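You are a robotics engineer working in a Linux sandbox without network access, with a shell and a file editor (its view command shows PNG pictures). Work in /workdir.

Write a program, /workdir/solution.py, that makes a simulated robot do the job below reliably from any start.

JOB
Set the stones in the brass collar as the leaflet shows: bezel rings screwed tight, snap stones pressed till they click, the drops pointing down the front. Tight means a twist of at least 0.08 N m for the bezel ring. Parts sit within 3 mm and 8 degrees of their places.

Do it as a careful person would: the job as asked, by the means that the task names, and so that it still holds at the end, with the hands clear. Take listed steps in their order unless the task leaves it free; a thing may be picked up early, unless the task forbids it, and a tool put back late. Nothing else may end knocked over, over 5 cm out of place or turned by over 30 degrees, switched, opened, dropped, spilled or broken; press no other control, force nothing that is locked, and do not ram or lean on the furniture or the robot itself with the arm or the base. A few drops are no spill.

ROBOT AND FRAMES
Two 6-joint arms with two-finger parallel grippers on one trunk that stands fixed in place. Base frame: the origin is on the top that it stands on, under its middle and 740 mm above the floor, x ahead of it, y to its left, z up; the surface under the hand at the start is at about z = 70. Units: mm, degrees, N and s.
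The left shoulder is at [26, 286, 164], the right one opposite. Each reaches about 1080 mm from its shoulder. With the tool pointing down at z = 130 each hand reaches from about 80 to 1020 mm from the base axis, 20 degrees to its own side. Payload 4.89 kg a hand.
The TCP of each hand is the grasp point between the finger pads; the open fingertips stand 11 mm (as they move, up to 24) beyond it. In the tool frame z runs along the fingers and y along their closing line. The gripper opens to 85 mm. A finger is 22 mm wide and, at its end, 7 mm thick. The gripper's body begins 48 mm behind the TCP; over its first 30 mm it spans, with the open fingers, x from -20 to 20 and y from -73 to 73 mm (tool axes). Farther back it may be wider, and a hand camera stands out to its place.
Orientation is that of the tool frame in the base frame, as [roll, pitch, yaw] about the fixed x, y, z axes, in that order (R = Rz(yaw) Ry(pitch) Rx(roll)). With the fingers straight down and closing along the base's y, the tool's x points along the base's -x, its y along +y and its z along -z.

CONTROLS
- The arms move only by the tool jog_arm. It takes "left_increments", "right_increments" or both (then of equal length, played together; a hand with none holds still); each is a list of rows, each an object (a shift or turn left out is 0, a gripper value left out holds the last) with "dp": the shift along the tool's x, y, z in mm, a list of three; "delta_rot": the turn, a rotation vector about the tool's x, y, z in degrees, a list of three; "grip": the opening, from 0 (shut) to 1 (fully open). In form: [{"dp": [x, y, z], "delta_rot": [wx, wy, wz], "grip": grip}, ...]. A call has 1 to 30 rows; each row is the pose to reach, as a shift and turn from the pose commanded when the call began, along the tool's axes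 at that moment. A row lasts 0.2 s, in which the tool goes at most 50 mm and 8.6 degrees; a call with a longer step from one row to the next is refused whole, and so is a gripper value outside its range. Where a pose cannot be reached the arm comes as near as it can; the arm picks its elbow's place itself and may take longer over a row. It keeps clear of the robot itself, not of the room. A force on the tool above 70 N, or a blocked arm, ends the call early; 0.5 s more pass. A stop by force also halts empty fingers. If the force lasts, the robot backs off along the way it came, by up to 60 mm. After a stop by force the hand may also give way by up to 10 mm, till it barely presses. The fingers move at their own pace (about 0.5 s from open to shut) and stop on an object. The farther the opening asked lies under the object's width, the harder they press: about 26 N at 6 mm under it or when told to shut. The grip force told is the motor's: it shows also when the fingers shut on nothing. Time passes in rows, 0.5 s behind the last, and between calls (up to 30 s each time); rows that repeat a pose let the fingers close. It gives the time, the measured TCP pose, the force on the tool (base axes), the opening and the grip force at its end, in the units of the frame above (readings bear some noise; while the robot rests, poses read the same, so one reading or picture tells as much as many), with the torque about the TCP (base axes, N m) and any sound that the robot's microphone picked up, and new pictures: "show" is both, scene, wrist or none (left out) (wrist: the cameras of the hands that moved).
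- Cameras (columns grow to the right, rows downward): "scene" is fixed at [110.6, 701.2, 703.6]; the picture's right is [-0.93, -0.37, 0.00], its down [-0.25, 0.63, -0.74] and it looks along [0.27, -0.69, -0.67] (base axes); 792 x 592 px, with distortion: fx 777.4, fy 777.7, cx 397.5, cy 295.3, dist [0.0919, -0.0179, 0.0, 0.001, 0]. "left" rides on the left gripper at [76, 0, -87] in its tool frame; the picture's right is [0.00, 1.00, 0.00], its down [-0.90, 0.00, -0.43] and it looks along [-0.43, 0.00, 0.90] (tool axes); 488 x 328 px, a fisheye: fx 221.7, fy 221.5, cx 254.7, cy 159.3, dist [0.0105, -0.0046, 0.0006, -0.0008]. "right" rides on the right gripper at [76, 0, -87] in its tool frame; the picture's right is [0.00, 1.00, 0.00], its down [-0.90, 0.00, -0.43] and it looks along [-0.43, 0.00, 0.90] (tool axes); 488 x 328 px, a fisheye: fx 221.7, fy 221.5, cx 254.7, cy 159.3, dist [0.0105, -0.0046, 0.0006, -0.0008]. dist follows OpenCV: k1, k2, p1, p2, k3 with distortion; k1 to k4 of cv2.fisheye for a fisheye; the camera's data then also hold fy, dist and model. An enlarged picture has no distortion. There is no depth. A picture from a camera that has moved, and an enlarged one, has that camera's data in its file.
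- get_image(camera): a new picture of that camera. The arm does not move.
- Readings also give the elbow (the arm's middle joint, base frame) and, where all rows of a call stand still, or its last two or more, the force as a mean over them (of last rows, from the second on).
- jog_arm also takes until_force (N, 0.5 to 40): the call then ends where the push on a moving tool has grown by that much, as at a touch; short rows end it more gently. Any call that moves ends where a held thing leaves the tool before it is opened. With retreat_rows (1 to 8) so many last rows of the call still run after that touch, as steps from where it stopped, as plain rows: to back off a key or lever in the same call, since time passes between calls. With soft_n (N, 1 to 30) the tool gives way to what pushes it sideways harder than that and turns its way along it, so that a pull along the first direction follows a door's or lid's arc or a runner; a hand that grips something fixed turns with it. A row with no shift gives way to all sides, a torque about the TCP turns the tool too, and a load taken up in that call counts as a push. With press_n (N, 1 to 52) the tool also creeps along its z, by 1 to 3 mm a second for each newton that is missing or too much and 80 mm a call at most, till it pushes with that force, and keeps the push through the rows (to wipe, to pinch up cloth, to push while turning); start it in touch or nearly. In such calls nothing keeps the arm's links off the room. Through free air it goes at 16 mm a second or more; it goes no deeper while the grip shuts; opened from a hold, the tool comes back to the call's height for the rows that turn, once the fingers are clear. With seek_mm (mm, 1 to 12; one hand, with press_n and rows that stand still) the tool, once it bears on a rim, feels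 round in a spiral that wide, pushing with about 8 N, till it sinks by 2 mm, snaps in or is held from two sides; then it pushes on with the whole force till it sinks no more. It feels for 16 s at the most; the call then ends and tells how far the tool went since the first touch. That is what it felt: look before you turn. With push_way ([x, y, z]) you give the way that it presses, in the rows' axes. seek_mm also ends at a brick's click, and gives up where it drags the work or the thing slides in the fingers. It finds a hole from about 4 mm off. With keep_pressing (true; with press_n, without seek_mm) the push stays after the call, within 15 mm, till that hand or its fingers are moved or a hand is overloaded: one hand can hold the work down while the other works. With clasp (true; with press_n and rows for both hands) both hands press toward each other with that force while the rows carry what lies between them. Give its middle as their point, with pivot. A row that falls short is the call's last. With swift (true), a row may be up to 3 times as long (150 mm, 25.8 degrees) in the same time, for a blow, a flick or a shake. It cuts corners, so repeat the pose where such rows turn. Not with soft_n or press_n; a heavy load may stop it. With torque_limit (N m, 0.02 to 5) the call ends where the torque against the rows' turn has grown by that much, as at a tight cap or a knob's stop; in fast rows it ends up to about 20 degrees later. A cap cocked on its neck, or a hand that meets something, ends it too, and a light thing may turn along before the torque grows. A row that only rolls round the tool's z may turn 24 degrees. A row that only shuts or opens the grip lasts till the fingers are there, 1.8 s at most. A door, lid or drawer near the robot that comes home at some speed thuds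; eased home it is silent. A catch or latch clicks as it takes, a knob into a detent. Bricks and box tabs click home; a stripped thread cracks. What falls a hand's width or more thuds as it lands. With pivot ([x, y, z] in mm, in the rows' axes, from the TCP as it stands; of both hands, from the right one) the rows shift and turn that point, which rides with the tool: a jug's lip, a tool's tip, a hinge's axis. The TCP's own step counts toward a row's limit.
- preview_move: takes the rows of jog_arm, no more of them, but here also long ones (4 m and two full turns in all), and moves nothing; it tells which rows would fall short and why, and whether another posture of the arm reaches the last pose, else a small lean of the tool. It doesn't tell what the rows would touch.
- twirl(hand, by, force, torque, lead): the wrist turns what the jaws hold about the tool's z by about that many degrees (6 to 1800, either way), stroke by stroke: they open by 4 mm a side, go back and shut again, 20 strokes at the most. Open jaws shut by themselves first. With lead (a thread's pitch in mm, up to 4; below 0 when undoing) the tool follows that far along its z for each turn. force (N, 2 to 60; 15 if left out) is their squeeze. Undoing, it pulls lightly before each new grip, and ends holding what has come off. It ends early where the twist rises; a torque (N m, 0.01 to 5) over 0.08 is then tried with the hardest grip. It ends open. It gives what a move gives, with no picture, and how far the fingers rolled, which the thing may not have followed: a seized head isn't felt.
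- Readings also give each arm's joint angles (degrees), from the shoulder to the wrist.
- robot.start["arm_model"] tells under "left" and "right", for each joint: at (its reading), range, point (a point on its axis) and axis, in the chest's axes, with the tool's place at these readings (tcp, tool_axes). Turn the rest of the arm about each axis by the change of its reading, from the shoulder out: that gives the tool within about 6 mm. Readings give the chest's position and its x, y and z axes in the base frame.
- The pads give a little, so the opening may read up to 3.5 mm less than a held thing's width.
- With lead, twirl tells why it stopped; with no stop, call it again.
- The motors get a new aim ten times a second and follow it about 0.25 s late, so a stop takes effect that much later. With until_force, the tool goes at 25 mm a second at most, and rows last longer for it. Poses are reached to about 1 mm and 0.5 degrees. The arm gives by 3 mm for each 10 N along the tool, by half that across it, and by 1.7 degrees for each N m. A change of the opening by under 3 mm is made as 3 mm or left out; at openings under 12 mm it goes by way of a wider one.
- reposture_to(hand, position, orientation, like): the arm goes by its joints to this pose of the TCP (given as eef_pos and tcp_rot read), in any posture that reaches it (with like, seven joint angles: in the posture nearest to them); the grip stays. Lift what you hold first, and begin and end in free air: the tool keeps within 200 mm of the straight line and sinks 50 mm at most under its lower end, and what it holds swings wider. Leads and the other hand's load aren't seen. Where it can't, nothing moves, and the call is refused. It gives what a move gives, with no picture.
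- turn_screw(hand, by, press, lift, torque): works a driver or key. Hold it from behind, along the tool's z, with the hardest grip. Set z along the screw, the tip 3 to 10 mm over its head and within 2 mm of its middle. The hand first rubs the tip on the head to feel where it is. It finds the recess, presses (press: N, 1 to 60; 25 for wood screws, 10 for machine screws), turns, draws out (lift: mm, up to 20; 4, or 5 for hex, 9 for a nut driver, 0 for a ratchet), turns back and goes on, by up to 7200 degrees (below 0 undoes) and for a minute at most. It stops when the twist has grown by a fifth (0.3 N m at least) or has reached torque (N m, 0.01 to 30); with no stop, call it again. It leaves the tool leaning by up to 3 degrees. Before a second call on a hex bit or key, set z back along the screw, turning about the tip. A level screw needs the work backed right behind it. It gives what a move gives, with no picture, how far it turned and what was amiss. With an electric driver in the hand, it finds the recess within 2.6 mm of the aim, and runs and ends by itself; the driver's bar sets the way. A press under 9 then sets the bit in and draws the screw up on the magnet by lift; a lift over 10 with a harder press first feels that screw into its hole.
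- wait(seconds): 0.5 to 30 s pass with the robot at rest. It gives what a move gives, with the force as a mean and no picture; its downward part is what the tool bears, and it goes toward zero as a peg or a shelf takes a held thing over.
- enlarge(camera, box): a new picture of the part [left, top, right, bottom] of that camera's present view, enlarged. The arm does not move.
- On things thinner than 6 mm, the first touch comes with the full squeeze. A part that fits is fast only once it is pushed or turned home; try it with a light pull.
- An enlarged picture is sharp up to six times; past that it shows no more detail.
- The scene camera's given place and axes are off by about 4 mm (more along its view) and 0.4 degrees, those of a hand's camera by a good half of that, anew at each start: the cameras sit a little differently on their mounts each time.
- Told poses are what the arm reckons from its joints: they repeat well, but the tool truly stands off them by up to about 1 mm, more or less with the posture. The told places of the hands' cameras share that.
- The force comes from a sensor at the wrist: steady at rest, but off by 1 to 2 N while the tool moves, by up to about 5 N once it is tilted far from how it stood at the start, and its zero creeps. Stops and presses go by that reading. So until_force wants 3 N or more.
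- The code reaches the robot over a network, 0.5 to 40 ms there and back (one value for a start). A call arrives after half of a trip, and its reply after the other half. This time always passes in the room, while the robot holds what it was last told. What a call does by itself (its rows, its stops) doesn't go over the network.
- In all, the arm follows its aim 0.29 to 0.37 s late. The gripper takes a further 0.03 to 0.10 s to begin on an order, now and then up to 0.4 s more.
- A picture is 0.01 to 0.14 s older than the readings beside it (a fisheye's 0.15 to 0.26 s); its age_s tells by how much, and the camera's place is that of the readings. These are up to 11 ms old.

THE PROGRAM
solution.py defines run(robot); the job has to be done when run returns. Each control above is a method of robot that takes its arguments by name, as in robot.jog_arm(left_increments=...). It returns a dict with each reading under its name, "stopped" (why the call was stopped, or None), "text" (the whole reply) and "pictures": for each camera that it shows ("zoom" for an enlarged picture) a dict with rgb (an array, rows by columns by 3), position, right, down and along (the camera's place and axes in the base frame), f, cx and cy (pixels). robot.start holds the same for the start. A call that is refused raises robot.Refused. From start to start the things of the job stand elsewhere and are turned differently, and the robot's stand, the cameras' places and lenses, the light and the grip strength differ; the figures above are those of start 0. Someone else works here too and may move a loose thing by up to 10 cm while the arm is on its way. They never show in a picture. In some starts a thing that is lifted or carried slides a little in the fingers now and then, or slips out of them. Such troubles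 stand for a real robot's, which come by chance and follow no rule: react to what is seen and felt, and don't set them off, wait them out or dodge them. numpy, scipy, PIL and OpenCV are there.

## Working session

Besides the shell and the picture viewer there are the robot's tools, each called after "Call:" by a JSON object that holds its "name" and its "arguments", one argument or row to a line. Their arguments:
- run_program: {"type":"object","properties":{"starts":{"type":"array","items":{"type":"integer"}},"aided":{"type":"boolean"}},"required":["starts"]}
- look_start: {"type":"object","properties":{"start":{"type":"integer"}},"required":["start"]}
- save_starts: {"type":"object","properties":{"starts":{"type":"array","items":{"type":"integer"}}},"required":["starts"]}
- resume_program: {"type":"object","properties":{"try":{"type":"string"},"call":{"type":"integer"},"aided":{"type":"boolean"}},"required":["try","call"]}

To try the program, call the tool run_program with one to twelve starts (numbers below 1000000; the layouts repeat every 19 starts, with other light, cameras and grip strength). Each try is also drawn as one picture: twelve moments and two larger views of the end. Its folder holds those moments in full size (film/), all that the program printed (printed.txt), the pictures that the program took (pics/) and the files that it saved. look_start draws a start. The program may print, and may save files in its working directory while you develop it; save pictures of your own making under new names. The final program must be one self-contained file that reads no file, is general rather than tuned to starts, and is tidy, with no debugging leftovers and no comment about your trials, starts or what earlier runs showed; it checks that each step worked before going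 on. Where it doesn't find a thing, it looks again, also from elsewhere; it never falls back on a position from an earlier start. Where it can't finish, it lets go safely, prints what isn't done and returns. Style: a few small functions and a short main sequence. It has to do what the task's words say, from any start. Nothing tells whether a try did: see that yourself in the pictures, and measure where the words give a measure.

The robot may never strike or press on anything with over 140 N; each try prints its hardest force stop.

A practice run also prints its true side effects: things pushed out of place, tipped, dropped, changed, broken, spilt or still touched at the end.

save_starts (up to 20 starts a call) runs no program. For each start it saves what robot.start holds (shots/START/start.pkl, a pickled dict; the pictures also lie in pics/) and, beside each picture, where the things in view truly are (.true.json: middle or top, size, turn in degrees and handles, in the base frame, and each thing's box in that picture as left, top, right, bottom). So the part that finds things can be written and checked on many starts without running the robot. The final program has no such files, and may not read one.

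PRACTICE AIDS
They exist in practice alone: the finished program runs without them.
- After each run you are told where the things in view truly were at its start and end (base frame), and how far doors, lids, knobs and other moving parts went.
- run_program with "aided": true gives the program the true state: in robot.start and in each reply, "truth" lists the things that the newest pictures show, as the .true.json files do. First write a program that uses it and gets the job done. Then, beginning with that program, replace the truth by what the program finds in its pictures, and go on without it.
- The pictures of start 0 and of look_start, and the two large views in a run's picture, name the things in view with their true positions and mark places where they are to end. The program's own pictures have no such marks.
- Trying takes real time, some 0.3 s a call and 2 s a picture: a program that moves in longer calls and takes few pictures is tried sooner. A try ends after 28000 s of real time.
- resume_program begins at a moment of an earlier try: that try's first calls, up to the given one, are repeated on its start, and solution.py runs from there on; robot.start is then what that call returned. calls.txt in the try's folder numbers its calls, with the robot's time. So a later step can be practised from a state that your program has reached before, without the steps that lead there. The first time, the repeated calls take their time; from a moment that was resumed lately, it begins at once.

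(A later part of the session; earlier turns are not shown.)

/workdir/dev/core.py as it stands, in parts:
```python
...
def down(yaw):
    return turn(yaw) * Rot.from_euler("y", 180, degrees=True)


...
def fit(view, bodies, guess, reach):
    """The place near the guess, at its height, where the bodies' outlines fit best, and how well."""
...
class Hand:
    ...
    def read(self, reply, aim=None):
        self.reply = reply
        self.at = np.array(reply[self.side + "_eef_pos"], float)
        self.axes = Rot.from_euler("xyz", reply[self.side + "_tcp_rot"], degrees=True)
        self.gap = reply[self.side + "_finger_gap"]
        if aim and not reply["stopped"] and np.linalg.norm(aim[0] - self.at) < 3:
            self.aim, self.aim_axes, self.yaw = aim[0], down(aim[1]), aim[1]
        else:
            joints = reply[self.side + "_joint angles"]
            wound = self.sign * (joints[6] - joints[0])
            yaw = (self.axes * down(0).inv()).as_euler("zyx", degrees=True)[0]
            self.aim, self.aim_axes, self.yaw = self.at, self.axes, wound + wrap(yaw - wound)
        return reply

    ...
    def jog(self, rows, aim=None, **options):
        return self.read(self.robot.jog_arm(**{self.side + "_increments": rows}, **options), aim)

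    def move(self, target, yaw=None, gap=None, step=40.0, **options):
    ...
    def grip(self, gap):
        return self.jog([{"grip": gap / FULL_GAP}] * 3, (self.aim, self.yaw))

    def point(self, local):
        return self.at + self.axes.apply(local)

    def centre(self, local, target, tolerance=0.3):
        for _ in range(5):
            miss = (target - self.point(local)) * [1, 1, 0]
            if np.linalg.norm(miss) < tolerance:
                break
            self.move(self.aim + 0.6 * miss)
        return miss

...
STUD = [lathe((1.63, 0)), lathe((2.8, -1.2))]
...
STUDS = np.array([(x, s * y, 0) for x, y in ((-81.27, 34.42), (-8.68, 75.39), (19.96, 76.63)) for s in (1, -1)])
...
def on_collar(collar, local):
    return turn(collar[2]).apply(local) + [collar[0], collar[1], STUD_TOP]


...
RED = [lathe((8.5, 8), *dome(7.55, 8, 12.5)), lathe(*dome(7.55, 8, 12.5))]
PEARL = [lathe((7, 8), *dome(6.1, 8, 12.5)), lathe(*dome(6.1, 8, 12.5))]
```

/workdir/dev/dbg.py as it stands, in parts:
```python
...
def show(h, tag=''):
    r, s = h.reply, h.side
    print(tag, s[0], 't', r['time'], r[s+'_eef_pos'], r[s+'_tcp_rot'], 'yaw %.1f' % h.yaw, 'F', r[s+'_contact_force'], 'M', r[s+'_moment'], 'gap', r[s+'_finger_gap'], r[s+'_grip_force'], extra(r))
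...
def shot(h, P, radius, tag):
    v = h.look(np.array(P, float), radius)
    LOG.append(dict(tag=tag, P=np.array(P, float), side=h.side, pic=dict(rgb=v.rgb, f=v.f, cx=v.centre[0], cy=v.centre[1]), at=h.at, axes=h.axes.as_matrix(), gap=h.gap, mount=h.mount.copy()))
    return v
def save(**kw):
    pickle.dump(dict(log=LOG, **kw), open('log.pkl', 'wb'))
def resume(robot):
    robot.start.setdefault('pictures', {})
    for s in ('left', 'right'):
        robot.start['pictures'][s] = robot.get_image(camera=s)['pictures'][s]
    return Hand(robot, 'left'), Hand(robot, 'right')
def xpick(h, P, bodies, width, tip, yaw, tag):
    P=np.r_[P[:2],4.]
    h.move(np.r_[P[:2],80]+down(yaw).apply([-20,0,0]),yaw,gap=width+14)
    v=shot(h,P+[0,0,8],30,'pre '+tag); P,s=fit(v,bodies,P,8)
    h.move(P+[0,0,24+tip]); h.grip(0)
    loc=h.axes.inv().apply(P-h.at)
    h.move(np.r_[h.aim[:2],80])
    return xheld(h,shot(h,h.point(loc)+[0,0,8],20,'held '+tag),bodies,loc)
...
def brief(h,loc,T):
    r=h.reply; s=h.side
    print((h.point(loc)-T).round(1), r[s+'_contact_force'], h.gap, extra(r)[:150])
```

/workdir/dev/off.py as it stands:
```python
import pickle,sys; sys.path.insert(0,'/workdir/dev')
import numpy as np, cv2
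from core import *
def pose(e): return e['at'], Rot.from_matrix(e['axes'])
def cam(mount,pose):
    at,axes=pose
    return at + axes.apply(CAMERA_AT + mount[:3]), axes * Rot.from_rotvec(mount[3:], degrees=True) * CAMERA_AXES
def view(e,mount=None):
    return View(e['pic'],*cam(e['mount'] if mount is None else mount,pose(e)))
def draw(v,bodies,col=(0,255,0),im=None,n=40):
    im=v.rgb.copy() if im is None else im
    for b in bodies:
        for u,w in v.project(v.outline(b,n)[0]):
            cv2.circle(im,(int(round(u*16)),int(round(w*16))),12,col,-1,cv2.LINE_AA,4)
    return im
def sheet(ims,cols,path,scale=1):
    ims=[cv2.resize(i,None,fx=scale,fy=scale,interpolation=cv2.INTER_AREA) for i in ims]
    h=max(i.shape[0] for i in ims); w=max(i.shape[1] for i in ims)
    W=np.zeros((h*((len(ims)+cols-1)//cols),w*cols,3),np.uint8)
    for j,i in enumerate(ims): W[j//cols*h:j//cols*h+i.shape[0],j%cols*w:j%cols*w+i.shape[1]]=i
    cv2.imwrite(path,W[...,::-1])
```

Call:
{"name": "resume_program", "arguments": {
  "try": "runs/011_start7",
  "call": 78
}}

```text
start 7: the program ran to its end; ended at 290 s after 87 calls; force stops 0; side effects: none; picture: runs/014_start7/film.png
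truly, at the start (base frame, mm): turquoise stone middle [319.0, 171.0, 12.0], turned -109.0 degrees; lapis stone middle [404.0, 248.0, 12.0], turned -109.0 degrees; turquoise stone middle [335.0, 218.0, 12.0], turned -109.0 degrees; bezel ring middle [458.0, 234.0, 11.0], turned -109.0 degrees; bezel ring middle [440.0, 182.0, 11.0], turned -109.0 degrees; bezel ring middle [422.0, 130.0, 11.0], turned -109.0 degrees; pink drop snap stone middle [214.0, -247.0, 10.0], turned -85.0 degrees; pink drop snap stone middle [218.0, -297.0, 10.0], turned -85.0 degrees; red snap stone middle [225.0, -347.0, 10.0], turned -85.0 degrees; red snap stone middle [302.0, -240.0, 10.0], turned -85.0 degrees; pearl snap stone middle [306.0, -290.0, 10.0], turned -85.0 degrees; pearl snap stone middle [310.0, -340.0, 10.0], turned -85.0 degrees; leaflet middle [635.0, -46.0, 203.0], turned -90.0 degrees; stone tray middle [387.0, 200.0, 5.0], turned -109.0 degrees; amethyst stone middle [371.0, 153.0, 12.0], turned -109.0 degrees; jade stone middle [352.0, 266.0, 12.0], turned -109.0 degrees
truly, at the end (base frame, mm): turquoise stone middle [319.0, 171.0, 12.0], turned -109.0 degrees; lapis stone middle [249.0, -50.0, 32.0], turned -108.0 degrees; turquoise stone middle [335.0, 218.0, 12.0], turned -109.0 degrees; bezel ring middle [458.0, 234.0, 11.0], turned -109.0 degrees; bezel ring middle [249.0, -50.0, 31.0], turned -64.0 degrees; bezel ring middle [422.0, 130.0, 11.0], turned -109.0 degrees; pink drop snap stone middle [214.0, -247.0, 10.0], turned -85.0 degrees; pink drop snap stone middle [218.0, -297.0, 10.0], turned -85.0 degrees; red snap stone middle [225.0, -347.0, 10.0], turned -85.0 degrees; red snap stone middle [302.0, -126.0, 30.0], turned -85.0 degrees; pearl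 snap stone middle [229.0, -16.0, 30.0], turned -85.0 degrees; pearl snap stone middle [310.0, -340.0, 10.0], turned -85.0 degrees; brass collar middle [310.0, -50.0, 25.0], turned -90.0 degrees; amethyst stone middle [371.0, 153.0, 12.0], turned -109.0 degrees; stone tray middle [387.0, 200.0, 5.0], turned -109.0 degrees; setting tray middle [261.0, -294.0, 5.0], turned -85.0 degrees
undo [0.01, -0.12, -0.17, -0.16, -0.14, -0.09, -0.06, -0.05, -0.04, -0.02, -0.02, 0.0, 0.01, -0.02, 0.0]
held [ 0.36  0.21 24.51] 1.0820673 16.7
[ 300.9837879  -124.62740452   28.        ] 0.8080237
held [ 0.4   0.17 24.5 ] 1.1864758 16.7
[-0.  -0.4 -2.7] [-0.5, 0.2, 0.8] 16.7 stopped in row 8 (left hand): the force on the tool changed by as much as was asked; the commanded pose now lies on the row's line, as far along as th
[-0.  -0.5 -2.7] [-0.4, 0.4, 2.6] 16.7 
[ 0.1 -0.5 -2.8] [-1.1, 1.3, 5.4] 16.7 
[ 0.1 -0.5 -2.8] [-1.3, 2.0, 7.9] 16.7 
[ 0.1 -0.5 -2.9] [-1.8, 2.3, 10.2] 16.7 
[ 0.1 -0.5 -2.9] [-2.2, 3.1, 12.8] 16.7 
[ 0.1 -0.6 -3. ] [-2.7, 3.7, 14.9] 16.7 
[ 0.2 -0.6 -3.1] [-3.3, 4.4, 17.2] 16.7 
[ 0.4 -0.2 -4.4] [-3.3, 5.4, 17.6] 16.7 heard: snap
[ 0.4 -0.2 -4.5] [-3.9, 5.2, 20.0] 16.7 
[ 0.4 -0.2 -4.5] [-3.8, 5.6, 20.0] 16.7 
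[ 0.4 -0.2 -4.5] [-4.3, 6.2, 22.7] 16.7 
[ 0.4 -0.2 -4.6] [-4.8, 7.0, 25.4] 16.7 
[ 0.4 -0.3 -4.6] [-5.1, 8.0, 27.4] 16.7 
[ 0.4 -0.3 -4.6] [-6.0, 8.8, 30.0] 16.7 
held [ 0.58  0.26 25.8 ] 0.8723662 14.0
[228.25528132 -15.64632825  28.        ] 0.8720064
held [ 0.58  0.26 25.8 ] 1.014622 14.0
[-0.3  0.5 -3.9] [-0.4, -0.5, 0.8] 14.0 stopped in row 10 (left hand): the force on the tool changed by as much as was asked; the commanded pose now lies on the row's line, as far along as t
[-0.3  0.5 -3.9] [-0.9, 0.5, 3.6] 14.0 
[-0.3  0.5 -3.9] [-1.1, 1.0, 6.2] 14.0 
[-0.3  0.5 -3.9] [-1.4, 2.2, 9.6] 14.0 
[-0.3  0.4 -3.9] [-2.3, 2.8, 12.2] 14.0 
[-0.3  0.4 -3.9] [-2.6, 2.9, 14.4] 14.0 
[-0.3  0.4 -3.9] [-3.1, 3.5, 17.0] 14.0 
[-0.2  0.4 -4.1] [-3.5, 4.2, 19.3] 14.0 
[ 0.   0.3 -5.2] [-2.8, 4.5, 19.6] 14.0 
[-0.   0.4 -5.8] [-3.3, 5.0, 20.8] 14.0 
[-0.   0.4 -5.8] [-3.9, 5.3, 22.8] 14.0 
[-0.   0.3 -5.8] [-4.3, 5.9, 25.1] 14.0 
[-0.   0.3 -5.8] [-4.9, 6.7, 27.7] 14.0 
[-0.   0.3 -5.8] [-5.1, 7.6, 30.7] 14.0 
[-0.   0.3 -5.8] [-5.7, 7.9, 33.0] 14.0
```

```bash
cd /workdir && grep -n "" runs/014_start7/calls.txt | sed -n '14,24p' | head -3; cat dev/core.py dev/dbg.py > solution.py; sed -i 's/self.at) < 3:/self.at) < 1.3:/' solution.py dev/core.py; cat >> solution.py <<'EOF'

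def run(robot):
    L, R = resume(robot)
    L.mount=np.array([3.02,-0.63,-3.04,0.11,-0.10,-0.21]); collar=np.array([309.3,-50.11,-3])
    L.move(L.aim+[0,0,40]); L.read(L.reply); L.move([300,-150,90],0)
    for P,body,w,k,yaw in [((306,-290),PEARL,14,5,-90),((217,-247),RED,17,0,0)]:
        loc=xpick(L,np.array(P,float),body,w,2.5,0,'snap')
        T=on_collar(collar,STUDS[k])
        if k==0: yaw=-8
        L.move(np.r_[T[:2],80]+down(yaw).apply([-35,0,0]),yaw); T,s=fit(shot(L,T,20,'stud'),STUD,T,9); print(T,s)
        for off in ([(0.8,0),(1.3,0),(1.8,0),(2.3,0),(0,1),(0,1.5),(0,2),(0,0)] if k==5 else [(0,0)]):
            off=np.r_[off,0]
            L.move(T+off+[0,0,2]-down(yaw).apply(loc)); L.centre(loc,T+off); a=(L.point(loc)-T).round(1)
            L.move(L.aim-[0,0,10],step=1,until_force=4); print(a,end=' '); L.reply['text']=L.reply['text'].replace('the force on the tool changed by as much as was asked; the commanded pose now lies on the row\'s line, as far along as the tool got',''); brief(L,loc,T)
            if off.any(): L.move(L.aim+[0,0,6])
        L.grip(w+7); L.move(L.aim+[0,0,18]); shot(L,T,20,'set')
        L.grip(0); L.move(L.aim-[0,0,16],step=1,until_force=4); show(L,'top')
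        L.jog([{}]*8,press_n=30); show(L,'press')
        L.move(L.at+[0,0,40]); L.read(L.reply); L.grip(40); shot(L,T,20,'placed')
    save()
EOF
```

```text
14:14 16.2 s enlarge
15:15 16.4 s enlarge
16:16 19.9 s jog_arm
```

Call:
{"name": "resume_program", "arguments": {
  "try": "runs/011_start7",
  "call": 78
}}

```text
start 7: the program ran to its end; ended at 297 s after 95 calls; force stops 0; side effects: none; picture: runs/015_start7/film.png
truly, at the start (base frame, mm): turquoise stone middle [319.0, 171.0, 12.0], turned -109.0 degrees; lapis stone middle [404.0, 248.0, 12.0], turned -109.0 degrees; turquoise stone middle [335.0, 218.0, 12.0], turned -109.0 degrees; bezel ring middle [458.0, 234.0, 11.0], turned -109.0 degrees; bezel ring middle [440.0, 182.0, 11.0], turned -109.0 degrees; bezel ring middle [422.0, 130.0, 11.0], turned -109.0 degrees; pink drop snap stone middle [214.0, -247.0, 10.0], turned -85.0 degrees; pink drop snap stone middle [218.0, -297.0, 10.0], turned -85.0 degrees; red snap stone middle [225.0, -347.0, 10.0], turned -85.0 degrees; red snap stone middle [302.0, -240.0, 10.0], turned -85.0 degrees; pearl snap stone middle [306.0, -290.0, 10.0], turned -85.0 degrees; pearl snap stone middle [310.0, -340.0, 10.0], turned -85.0 degrees; leaflet middle [635.0, -46.0, 203.0], turned -90.0 degrees; stone tray middle [387.0, 200.0, 5.0], turned -109.0 degrees; amethyst stone middle [371.0, 153.0, 12.0], turned -109.0 degrees; jade stone middle [352.0, 266.0, 12.0], turned -109.0 degrees
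truly, at the end (base frame, mm): turquoise stone middle [319.0, 171.0, 12.0], turned -109.0 degrees; lapis stone middle [248.0, -50.0, 32.0], turned -111.0 degrees; turquoise stone middle [335.0, 218.0, 12.0], turned -109.0 degrees; bezel ring middle [458.0, 234.0, 11.0], turned -109.0 degrees; bezel ring middle [248.0, -50.0, 31.0], turned -105.0 degrees; bezel ring middle [422.0, 130.0, 11.0], turned -109.0 degrees; pink drop snap stone middle [224.0, -16.0, 30.0], turned -92.0 degrees; pink drop snap stone middle [218.0, -297.0, 10.0], turned -85.0 degrees; red snap stone middle [225.0, -347.0, 10.0], turned -85.0 degrees; red snap stone middle [302.0, -240.0, 10.0], turned -85.0 degrees; pearl snap stone middle [330.0, -126.0, 30.0], turned -173.0 degrees; pearl snap stone middle [310.0, -340.0, 10.0], turned -85.0 degrees; brass collar middle [309.0, -50.0, 25.0], turned -89.0 degrees; amethyst stone middle [371.0, 153.0, 12.0], turned -109.0 degrees; stone tray middle [387.0, 200.0, 5.0], turned -109.0 degrees; setting tray middle [261.0, -294.0, 5.0], turned -85.0 degrees
held [-0.37  0.24 27.  ] 0.84997666 14.0
[ 329.85714119 -125.74460693   28.        ] 1.0125641
[ 0.4 -0.4  1.9] [ 0.7  0.2 -2.8] [0.1, 0.1, 0.7] 14.0 stopped in row 7 (left hand): 
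[ 0.2 -0.5  2.1] [ 0.3 -0.2 -2.8] [0.5, -0.4, 0.8] 14.0 stopped in row 7 (left hand): 
[1.9 0.5 2. ] [ 1.9  0.3 -2.8] [-0.1, -0.1, 0.7] 14.0 stopped in row 7 (left hand): 
[1.9 0.3 1.8] [ 1.8  0.1 -2.8] [0.1, -0.4, 0.6] 14.0 stopped in row 7 (left hand): 
[-0.1  0.8  2.2] [ 0.3  0.3 -1. ] [-0.3, -0.3, -0.4] 14.0 stopped in row 6 (left hand): 
[0.6 1.6 2.4] [ 0.   0.8 -1.2] [0.1, -2.3, -0.4] 14.0 stopped in row 6 (left hand): 
[-0.   1.7  2. ] [ 0.1  0.6 -1.1] [-0.3, -3.2, -0.5] 14.0 stopped in row 6 (left hand): 
[-0.1  0.1  2.2] [ 0.  -0.1 -2.8] [0.3, -0.3, 0.8] 14.0 stopped in row 8 (left hand): 
top l t 267.4 [329.9, -125.5, 61.1] [-179.9, 0.3, 89.8] yaw -90.2 F [-0.1, 0.1, 0.9] M [0.02, -0.02, 0.01] gap 0.0 21.1 stopped in row 12 (left hand): the force on the tool changed by as much as was asked; the commanded pose now lies on the row's line, as far along as the tool got
press l t 269.6 [330.2, -125.8, 59.4] [179.9, 0.4, 89.8] yaw -90.2 F [-2.7, 6.5, 28.4] M [0.17, 0.1, 0.01] gap 0.0 20.9 heard: snap
held [-0.7   0.22 27.29] 0.73066545 16.7
[228.32278132 -15.24132825  28.        ] 0.9181737
[-0.2 -0.2  3.4] [-0.3 -0.4 -2.6] [-0.3, -0.3, 0.6] 16.7 stopped in row 8 (left hand): 
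top l t 292.6 [227.5, -16.0, 61.0] [-179.7, -0.3, 172.2] yaw -7.8 F [0.3, -0.2, 1.0] M [0.04, 0.03, 0.04] gap 0.0 20.8 stopped in row 13 (left hand): the force on the tool changed by as much as was asked; the commanded pose now lies on the row's line, as far along as the tool got
press l t 294.8 [227.5, -16.1, 59.5] [-179.8, -0.2, 172.2] yaw -7.8 F [-5.2, 6.8, 30.0] M [0.27, 0.11, 0.03] gap 0.0 21.4 heard: snap
```

```bash
cd /workdir; python3 -c "
import sys; sys.path.insert(0,'dev')
from off import *
L=pickle.load(open('runs/015_start7/log.pkl','rb'))['log']
print([e['tag'] for e in L]); sheet([e['pic']['rgb'] for e in L],5,'pics/a.png',0.55)"
```

```text
['pre snap', 'held snap', 'stud', 'set', 'placed', 'pre snap', 'held snap', 'stud', 'set', 'placed']
```

View /workdir/pics/a.png

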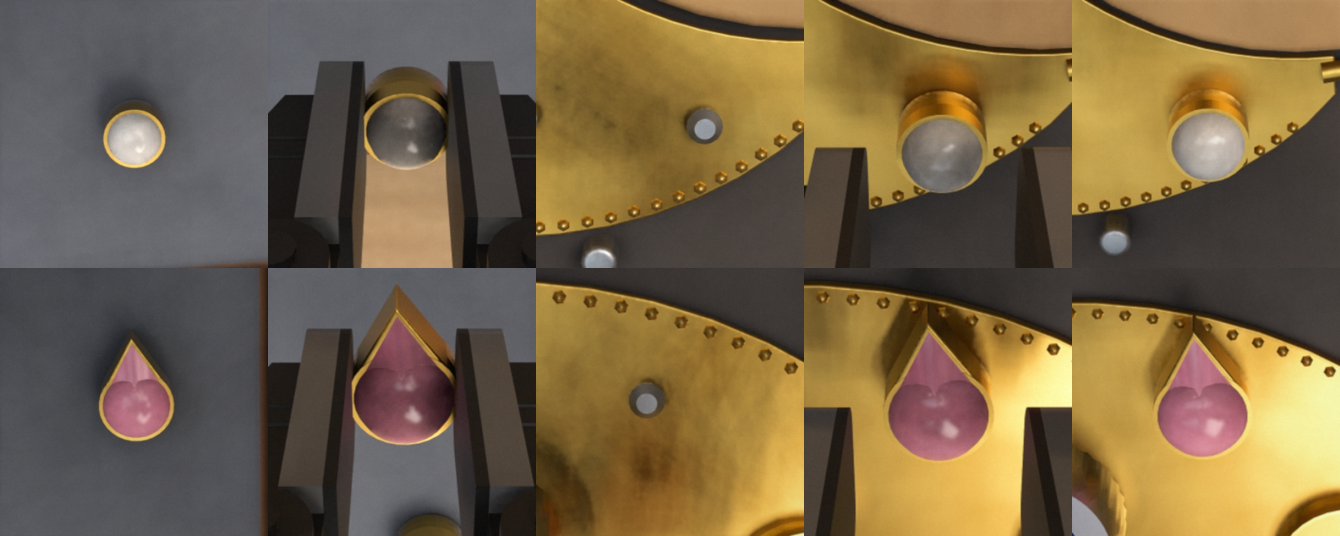

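```bash
cd /workdir && python3 -c "
import sys; sys.path.insert(0,'dev')
from off import *
ims=[]
for i in range(19):
    s=pickle.load(open(f'shots/{i}/start.pkl','rb'))
    for c in ('left','right'): ims.append(s['pictures'][c]['rgb'])
sheet(ims,8,'pics/a.png',0.38)"
```

```text
(no output)
```

View /workdir/pics/a.png

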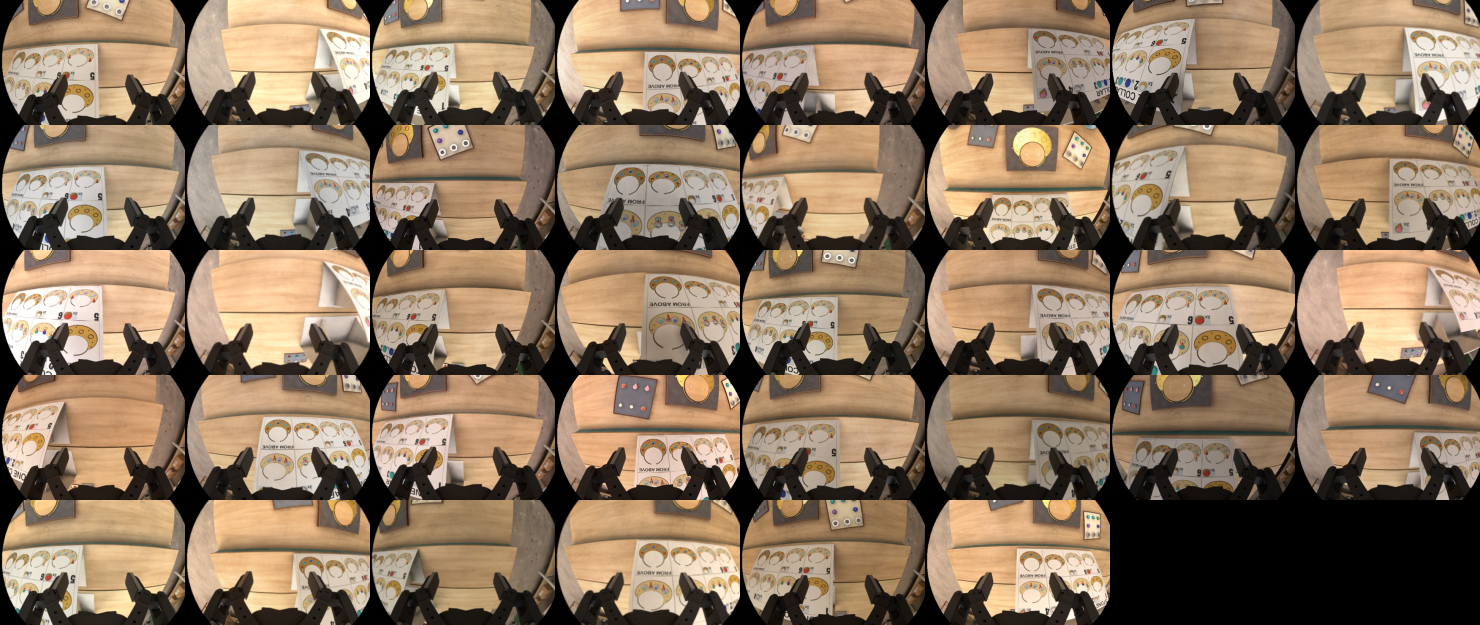

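```bash
cd /workdir; ls; ls dev runs; cat dev/core.py; echo ------; cat dev/dbg.py; echo ------; cat dev/off.py
```

```text
dev
pics
runs
shots
solution.py
start0
dev:
base.py
core.py
dbg.py
m8.npy
mont.py
obs.pkl
off.py
t1.py
t2.py
t3.py
t4.py
t5.py
vis.py

runs:
002_start1
003_start2
004_start2
005_start2
006_start2
007_start2
008_start7
009_start7
010_start7
011_start7
012_start7
013_start7
014_start7
015_start7
import cv2
import numpy as np
from scipy.optimize import least_squares
from scipy.spatial.transform import Rotation as Rot

UP = np.array([0.0, 0.0, 1.0])
CAMERA_AT = np.array([76.0, 0.0, -87.0])
CAMERA_AXES = Rot.from_matrix(np.array([[0, 1, 0], [-0.9028, 0, -0.4301], [-0.4301, 0, 0.9028]]).T)
FULL_GAP = 85.0


def lathe(*profile):
    a = np.radians(np.arange(0, 360, 5))
    return np.vstack([np.c_[r * np.cos(a), r * np.sin(a), np.full(a.size, h)] for r, h in profile])


def turn(yaw):
    return Rot.from_euler("z", yaw, degrees=True)


def down(yaw):
    return turn(yaw) * Rot.from_euler("y", 180, degrees=True)


def wrap(angle):
    return (angle + 180) % 360 - 180


class View:
    """An undistorted picture with its camera's place."""

    def __init__(self, picture, position, axes):
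        self.rgb = picture["rgb"]
        self.f, self.centre = picture["f"], np.array([picture["cx"], picture["cy"]])
        self.position, self.axes = position, axes.as_matrix()

    def project(self, points):
        local = (points - self.position) @ self.axes
        return self.centre + self.f * local[..., :2] / local[..., 2:]

    def sample(self, image, points):
        uv = self.project(points).astype(np.float32)
        flat = uv.reshape(-1, 2)
        padded = np.resize(flat, (len(flat) // 1000 + 1, 1000, 2))
        values = cv2.remap(image, padded, None, cv2.INTER_LINEAR).reshape(-1, 3)
        return values[:len(flat)].reshape(uv.shape[:-1] + (3,))

    def outline(self, body, count):
        hull = body[cv2.convexHull(self.project(body).astype(np.float32), returnPoints=False)[:, 0]]
        hull = np.vstack([hull, hull[0]])
        length = np.r_[0, np.cumsum(np.linalg.norm(np.diff(self.project(hull), axis=0), axis=1))]
        at = lambda s: np.stack([np.interp(s, length, c, period=length[-1]) for c in hull.T], axis=1)
        s = np.arange(count) * length[-1] / count
        along = self.project(at(s + length[-1] / 100)) - self.project(at(s - length[-1] / 100))
        return at(s), along / np.linalg.norm(along, axis=1, keepdims=True)

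    def votes(self, bodies, shifts, blur, count=40):
        """How well the bodies' outlines lie on edges of the picture, for each shift."""
        scale = self.f / np.linalg.norm(bodies[0].mean(0) - self.position)
        sigma = max(0.9, blur * scale)
        image = cv2.GaussianBlur(np.sqrt(self.rgb.astype(np.float32)), (0, 0), sigma)
        du, dv = (cv2.Sobel(image, -1, *d) * (sigma / 8) for d in ((1, 0), (0, 1)))
        total = 0
        for body in bodies:
            points, along = self.outline(body, count)
            spots = points + shifts[..., None, :]
            gu, gv = self.sample(du, spots), self.sample(dv, spots)
            a, b = along[:, :1].astype(np.float32), along[:, 1:].astype(np.float32)
            edge = np.linalg.norm(gu * b - gv * a, axis=-1) - np.linalg.norm(gu * a + gv * b, axis=-1)
            total = total + np.sqrt(np.maximum(edge, 0)).mean(-1)
        return total / len(bodies)


def grid(reach, step):
    g = np.arange(-round(reach / step), round(reach / step) + 1) * step
    return np.stack(np.meshgrid(g, g, [0.0], indexing="ij"), axis=-1)[:, :, 0]


def fit(view, bodies, guess, reach):
    """The place near the guess, at its height, where the bodies' outlines fit best, and how well."""
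    place, step = np.array(guess, float), max(reach / 25, 0.15)
    while True:
        shifts = grid(reach, step).reshape(-1, 3)
        votes = view.votes([b + place for b in bodies], shifts, 0.7 * step)
        place = place + shifts[votes.argmax()]
        if step < 0.05:
            return place, votes.max()
        reach, step = 1.5 * step, step / 4


class Hand:
    def __init__(self, robot, side):
        self.robot, self.side = robot, side
        self.sign = 1 if side == "left" else -1
        self.lens = robot.start["pictures"][side]
        self.mount = np.zeros(6)
        self.read(robot.start)

    def read(self, reply, aim=None):
        self.reply = reply
        self.at = np.array(reply[self.side + "_eef_pos"], float)
        self.axes = Rot.from_euler("xyz", reply[self.side + "_tcp_rot"], degrees=True)
        self.gap = reply[self.side + "_finger_gap"]
        if aim and not reply["stopped"] and np.linalg.norm(aim[0] - self.at) < 1.3:
            self.aim, self.aim_axes, self.yaw = aim[0], down(aim[1]), aim[1]
        else:
            joints = reply[self.side + "_joint angles"]
            wound = self.sign * (joints[6] - joints[0])
            yaw = (self.axes * down(0).inv()).as_euler("zyx", degrees=True)[0]
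            self.aim, self.aim_axes, self.yaw = self.at, self.axes, wound + wrap(yaw - wound)
        return reply

    def rows(self, target, yaw, step=40.0, sweep=8.0):
        shift, spin = target - self.aim, yaw - self.yaw
        count = int(max(1, np.ceil(np.linalg.norm(shift) / step), np.ceil(abs(spin) / sweep)))
        back = self.aim_axes.inv()
        return [{"dp": back.apply(shift * t).tolist(),
                 "delta_rot": (back * down(self.yaw + spin * t)).as_rotvec(degrees=True).tolist()}
                for t in np.arange(1, count + 1) / count]

    def jog(self, rows, aim=None, **options):
        return self.read(self.robot.jog_arm(**{self.side + "_increments": rows}, **options), aim)

    def move(self, target, yaw=None, gap=None, step=40.0, **options):
        target, yaw = np.array(target, float), self.yaw if yaw is None else yaw
        if abs(yaw - self.yaw) > 170:
            self.move((self.aim + target) / 2, (self.yaw + yaw) / 2, gap, step)
        rows = self.rows(target, yaw, step)
        rows.append(dict(rows[-1]))
        if gap is not None:
            rows = [dict(row, grip=gap / FULL_GAP) for row in rows]
        return self.jog(rows, (target, yaw), **options)

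    def grip(self, gap):
        return self.jog([{"grip": gap / FULL_GAP}] * 3, (self.aim, self.yaw))

    def point(self, local):
        return self.at + self.axes.apply(local)

    def centre(self, local, target, tolerance=0.3):
        for _ in range(5):
            miss = (target - self.point(local)) * [1, 1, 0]
            if np.linalg.norm(miss) < tolerance:
                break
            self.move(self.aim + 0.6 * miss)
        return miss

    def camera(self, mount=None, pose=None):
        mount = self.mount if mount is None else mount
        at, axes = pose or (self.at, self.axes)
        return at + axes.apply(CAMERA_AT + mount[:3]), axes * Rot.from_rotvec(mount[3:], degrees=True) * CAMERA_AXES

    def look(self, point, radius):
        position, axes = self.camera()
        x, y, z = axes.inv().apply(point - position)
        side = max(np.hypot(x, y), 1e-6)
        u, v = np.array([self.lens["cx"], self.lens["cy"]]) + self.lens["f"] * np.arctan2(side, z) * np.array([x, y]) / side
        half = np.clip(self.lens["f"] * np.arctan(radius / np.linalg.norm([x, y, z])), 30, 150)
        height, width = self.lens["rgb"].shape[:2]
        u, v = np.clip(u, half, width - half), np.clip(v, half, height - half)
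        box = [int(u - half), int(v - half), int(u + half), int(v + half)]
        return View(self.robot.enlarge(camera=self.side, box=box)["pictures"]["zoom"], position, axes)


STUD = [lathe((1.63, 0)), lathe((2.8, -1.2))]
STUD_TOP = 28.0
STUDS = np.array([(x, s * y, 0) for x, y in ((-81.27, 34.42), (-8.68, 75.39), (19.96, 76.63)) for s in (1, -1)])
CUPS = np.array([(-61.24, 0, 0), (-42.9, 56.45, 0), (-42.9, -56.45, 0)])


def on_collar(collar, local):
    return turn(collar[2]).apply(local) + [collar[0], collar[1], STUD_TOP]


def calibrate(hand, collar):
    seen = []

    def misses(x):
        out = []
        for view, pose, stud, pixel in seen:
            position, axes = hand.camera(x[:6], pose)
            local = axes.inv().apply(on_collar(x[6:], stud) - position)
            out.append((view.centre + view.f * local[:2] / local[2] - pixel) * local[2] / view.f)
        return np.r_[np.ravel(out), x[:3] * 0.01, x[3:6] * 0.1]

    for yaw, offset in ((0, (10, 45, 110)), (0, (-10, -45, 100)), (-90, (-30, -20, 110)), (-180, (-50, 20, 110))):
        hand.move(on_collar(collar, np.array(offset) * [1, hand.sign, 1]), yaw * hand.sign)
        for group in STUDS[[[0, 1], [2, 4], [3, 5]]]:
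            view = hand.look(on_collar(collar, group).mean(0), 48)
            for stud in group:
                place, score = fit(view, STUD, on_collar(collar, stud), 9)
                if score > 0.6:
                    seen.append((view, (hand.at, hand.axes), stud, view.project(place)))
        result = least_squares(misses, np.r_[hand.mount, collar], loss="soft_l1", f_scale=0.2)
        hand.mount, collar = result.x[:6], result.x[6:]
        print(len(seen), result.x.round(2), np.abs(result.fun).mean().round(3), np.abs(result.fun).max().round(2))
    return collar


def dome(r, foot, top):
    return [(r * np.cos(a), foot + (top - foot) * np.sin(a)) for a in np.radians(np.arange(0, 91, 15))]

STONE = [lathe((11.5, 0), *dome(11.5, 8.5, 15))]
RING = [lathe((9.6, 14)), lathe((15.1, 14))]
RED = [lathe((8.5, 8), *dome(7.55, 8, 12.5)), lathe(*dome(7.55, 8, 12.5))]
PEARL = [lathe((7, 8), *dome(6.1, 8, 12.5)), lathe(*dome(6.1, 8, 12.5))]
------

import pickle
LOG = []
def show(h, tag=''):
    r, s = h.reply, h.side
    print(tag, s[0], 't', r['time'], r[s+'_eef_pos'], r[s+'_tcp_rot'], 'yaw %.1f' % h.yaw, 'F', r[s+'_contact_force'], 'M', r[s+'_moment'], 'gap', r[s+'_finger_gap'], r[s+'_grip_force'], extra(r))
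def extra(r):
    return ' | '.join(l for l in r['text'].split('\n') if not l.startswith(('left_', 'right_', 'time', 'chest', 'head', 'left joints', 'right joints')))
def shot(h, P, radius, tag):
    v = h.look(np.array(P, float), radius)
    LOG.append(dict(tag=tag, P=np.array(P, float), side=h.side, pic=dict(rgb=v.rgb, f=v.f, cx=v.centre[0], cy=v.centre[1]), at=h.at, axes=h.axes.as_matrix(), gap=h.gap, mount=h.mount.copy()))
    return v
def save(**kw):
    pickle.dump(dict(log=LOG, **kw), open('log.pkl', 'wb'))
def resume(robot):
    robot.start.setdefault('pictures', {})
    for s in ('left', 'right'):
        robot.start['pictures'][s] = robot.get_image(camera=s)['pictures'][s]
    return Hand(robot, 'left'), Hand(robot, 'right')
def xpick(h, P, bodies, width, tip, yaw, tag):
    P=np.r_[P[:2],4.]
    h.move(np.r_[P[:2],80]+down(yaw).apply([-20,0,0]),yaw,gap=width+14)
    v=shot(h,P+[0,0,8],30,'pre '+tag); P,s=fit(v,bodies,P,8)
    h.move(P+[0,0,24+tip]); h.grip(0)
    loc=h.axes.inv().apply(P-h.at)
    h.move(np.r_[h.aim[:2],80])
    return xheld(h,shot(h,h.point(loc)+[0,0,8],20,'held '+tag),bodies,loc)
def xheld(h,v,bodies,loc):
    Q,s=fit(v,bodies,h.point(loc),4); loc=h.axes.inv().apply(Q-h.at); print('held',loc.round(2),s,h.gap)
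    return loc
def brief(h,loc,T):
    r=h.reply; s=h.side
    print((h.point(loc)-T).round(1), r[s+'_contact_force'], h.gap, extra(r)[:150])
------
import pickle,sys; sys.path.insert(0,'/workdir/dev')
import numpy as np, cv2
from core import *
def pose(e): return e['at'], Rot.from_matrix(e['axes'])
def cam(mount,pose):
    at,axes=pose
    return at + axes.apply(CAMERA_AT + mount[:3]), axes * Rot.from_rotvec(mount[3:], degrees=True) * CAMERA_AXES
def view(e,mount=None):
    return View(e['pic'],*cam(e['mount'] if mount is None else mount,pose(e)))
def draw(v,bodies,col=(0,255,0),im=None,n=40):
    im=v.rgb.copy() if im is None else im
    for b in bodies:
        for u,w in v.project(v.outline(b,n)[0]):
            cv2.circle(im,(int(round(u*16)),int(round(w*16))),12,col,-1,cv2.LINE_AA,4)
    return im
def sheet(ims,cols,path,scale=1):
    ims=[cv2.resize(i,None,fx=scale,fy=scale,interpolation=cv2.INTER_AREA) for i in ims]
    h=max(i.shape[0] for i in ims); w=max(i.shape[1] for i in ims)
    W=np.zeros((h*((len(ims)+cols-1)//cols),w*cols,3),np.uint8)
    for j,i in enumerate(ims): W[j//cols*h:j//cols*h+i.shape[0],j%cols*w:j%cols*w+i.shape[1]]=i
    cv2.imwrite(path,W[...,::-1])
```

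```bash
cd /workdir; sed -n '/^def run/,$p' solution.py; cat dev/mont.py; ls shots/0 shots/0/pics; cat shots/0/pics/*scene*.true.json | head -c 3000
```

```text
def run(robot):
    L, R = resume(robot)
    L.mount=np.array([3.02,-0.63,-3.04,0.11,-0.10,-0.21]); collar=np.array([309.3,-50.11,-3])
    L.move(L.aim+[0,0,40]); L.read(L.reply); L.move([300,-150,90],0)
    for P,body,w,k,yaw in [((306,-290),PEARL,14,5,-90),((217,-247),RED,17,0,0)]:
        loc=xpick(L,np.array(P,float),body,w,2.5,0,'snap')
        T=on_collar(collar,STUDS[k])
        if k==0: yaw=-8
        L.move(np.r_[T[:2],80]+down(yaw).apply([-35,0,0]),yaw); T,s=fit(shot(L,T,20,'stud'),STUD,T,9); print(T,s)
        for off in ([(0.8,0),(1.3,0),(1.8,0),(2.3,0),(0,1),(0,1.5),(0,2),(0,0)] if k==5 else [(0,0)]):
            off=np.r_[off,0]
            L.move(T+off+[0,0,2]-down(yaw).apply(loc)); L.centre(loc,T+off); a=(L.point(loc)-T).round(1)
            L.move(L.aim-[0,0,10],step=1,until_force=4); print(a,end=' '); L.reply['text']=L.reply['text'].replace('the force on the tool changed by as much as was asked; the commanded pose now lies on the row\'s line, as far along as the tool got',''); brief(L,loc,T)
            if off.any(): L.move(L.aim+[0,0,6])
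        L.grip(w+7); L.move(L.aim+[0,0,18]); shot(L,T,20,'set')
        L.grip(0); L.move(L.aim-[0,0,16],step=1,until_force=4); show(L,'top')
        L.jog([{}]*8,press_n=30); show(L,'press')
        L.move(L.at+[0,0,40]); L.read(L.reply); L.grip(40); shot(L,T,20,'placed')
    save()
import sys
from PIL import Image, ImageDraw
out, cols = sys.argv[1], int(sys.argv[2]); fs = sys.argv[3:]
import os
sc=float(os.environ.get('S',1))
ims=[Image.open(f).convert('RGB') for f in fs]
ims=[i.resize((int(i.width*sc),int(i.height*sc)),Image.LANCZOS) for i in ims]
w=max(i.width for i in ims); h=max(i.height for i in ims)
W=Image.new('RGB',(w*cols,h*((len(ims)+cols-1)//cols)))
for j,i in enumerate(ims):
    ImageDraw.Draw(i).text((3,3),fs[j].split('/')[-1],fill=(0,255,0))
    W.paste(i,((j%cols)*w,(j//cols)*h))
W.save(out)
shots/0:
pics
start.pkl

shots/0/pics:
000_left.json
000_left.png
000_left.true.json
000_right.json
000_right.png
000_right.true.json
000_scene.json
000_scene.png
000_scene.true.json
{"time_s": 0.0, "things": [{"name": "turquoise stone", "centre": [271.0, 192.0, 12.0], "size": [23.0, 23.0, 15.0], "yaw": -109.0, "tilt": 0, "foot_top_z": [4.0, 19.0], "box": [426, 424, 446, 445]}, {"name": "lapis stone", "centre": [356.0, 268.0, 12.0], "size": [23.0, 23.0, 15.0], "yaw": -109.0, "tilt": 0, "foot_top_z": [4.0, 19.0], "box": [328, 453, 349, 475]}, {"name": "turquoise stone", "centre": [287.0, 239.0, 12.0], "size": [23.0, 23.0, 15.0], "yaw": -109.0, "tilt": 0, "foot_top_z": [4.0, 19.0], "box": [396, 451, 417, 474]}, {"name": "bezel ring", "centre": [410.0, 254.0, 11.0], "size": [33.0, 33.0, 14.0], "yaw": -109.0, "tilt": 0, "foot_top_z": [4.0, 18.0], "box": [283, 424, 314, 454]}, {"name": "bezel ring", "centre": [392.0, 202.0, 11.0], "size": [33.0, 33.0, 14.0], "yaw": -109.0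, "tilt": 0, "foot_top_z": [4.0, 18.0], "box": [319, 395, 349, 424]}, {"name": "bezel ring", "centre": [374.0, 150.0, 11.0], "size": [33.0, 33.0, 14.0], "yaw": -109.0, "tilt": 0, "foot_top_z": [4.0, 18.0], "box": [352, 368, 380, 395]}, {"name": "pink drop snap stone", "centre": [205.0, -303.0, 10.0], "size": [17.0, 24.0, 12.0], "yaw": -77.0, "tilt": 0, "foot_top_z": [4.0, 16.0], "box": [577, 200, 594, 212]}, {"name": "pink drop snap stone", "centre": [216.0, -352.0, 10.0], "size": [17.0, 24.0, 12.0], "yaw": -77.0, "tilt": 0, "foot_top_z": [4.0, 16.0], "box": [577, 182, 593, 193]}, {"name": "red snap stone", "centre": [231.0, -400.0, 10.0], "size": [17.0, 17.0, 12.0], "yaw": -77.0, "tilt": 0, "foot_top_z": [4.0, 16.0], "box": [576, 165, 589, 175]}, {"name": "red snap stone", "centre": [291.0, -283.0, 10.0], "size": [17.0, 17.0, 12.0], "yaw": -77.0, "tilt": 0, "foot_top_z": [4.0, 16.0], "box": [521, 196, 533, 207]}, {"name": "pearl snap stone", "centre": [302.0, -332.0, 10.0], "size": [14.0, 14.0, 12.0], "yaw": -77.0, "tilt": 0, "foot_top_z": [4.0, 16.0], "box": [524, 179, 533, 188]}, {"name": "pearl snap stone", "centre": [314.0, -381.0, 10.0], "size": [14.0, 14.0, 12.0], "yaw": -77.0, "tilt": 0, "foot_top_z": [4.0, 16.0], "box": [525, 161, 534, 171]}, {"name": "leaflet", "centre": [638.0, -45.0, 203.0], "size": [420.0, 193.0, 265.0], "yaw": -89.0, "tilt": 0, "foot_top_z": [70.0, 335.0], "box": [56, 47, 369, 318]}, {"name": "amethyst stone", "centre": [323.0, 173.0, 12.0], "size": [23.0, 23.0, 15.0], "yaw": -109.0, "tilt": 0, "foot_top_z": [4.0, 19.0], "box": [389, 399, 409, 420]}, {"name": "stone tray", "centre": [339.0, 221.0, 5.0], "size": [170.0, 180.0, 9.0], "yaw": -109.0, "tilt": 0, "foot_top_z": [0.0, 9.0], "box": [259, 357, 478, 539]}, {"name": "jade stone", "centre":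 [304.0, 286.0, 12.0], "size": [23.0, 23.0, 15.0], "yaw": -109.0, "tilt": 0, "foot_top_z": [4.0, 19.0], "box": [365, 481, 386, 505]}]}
```

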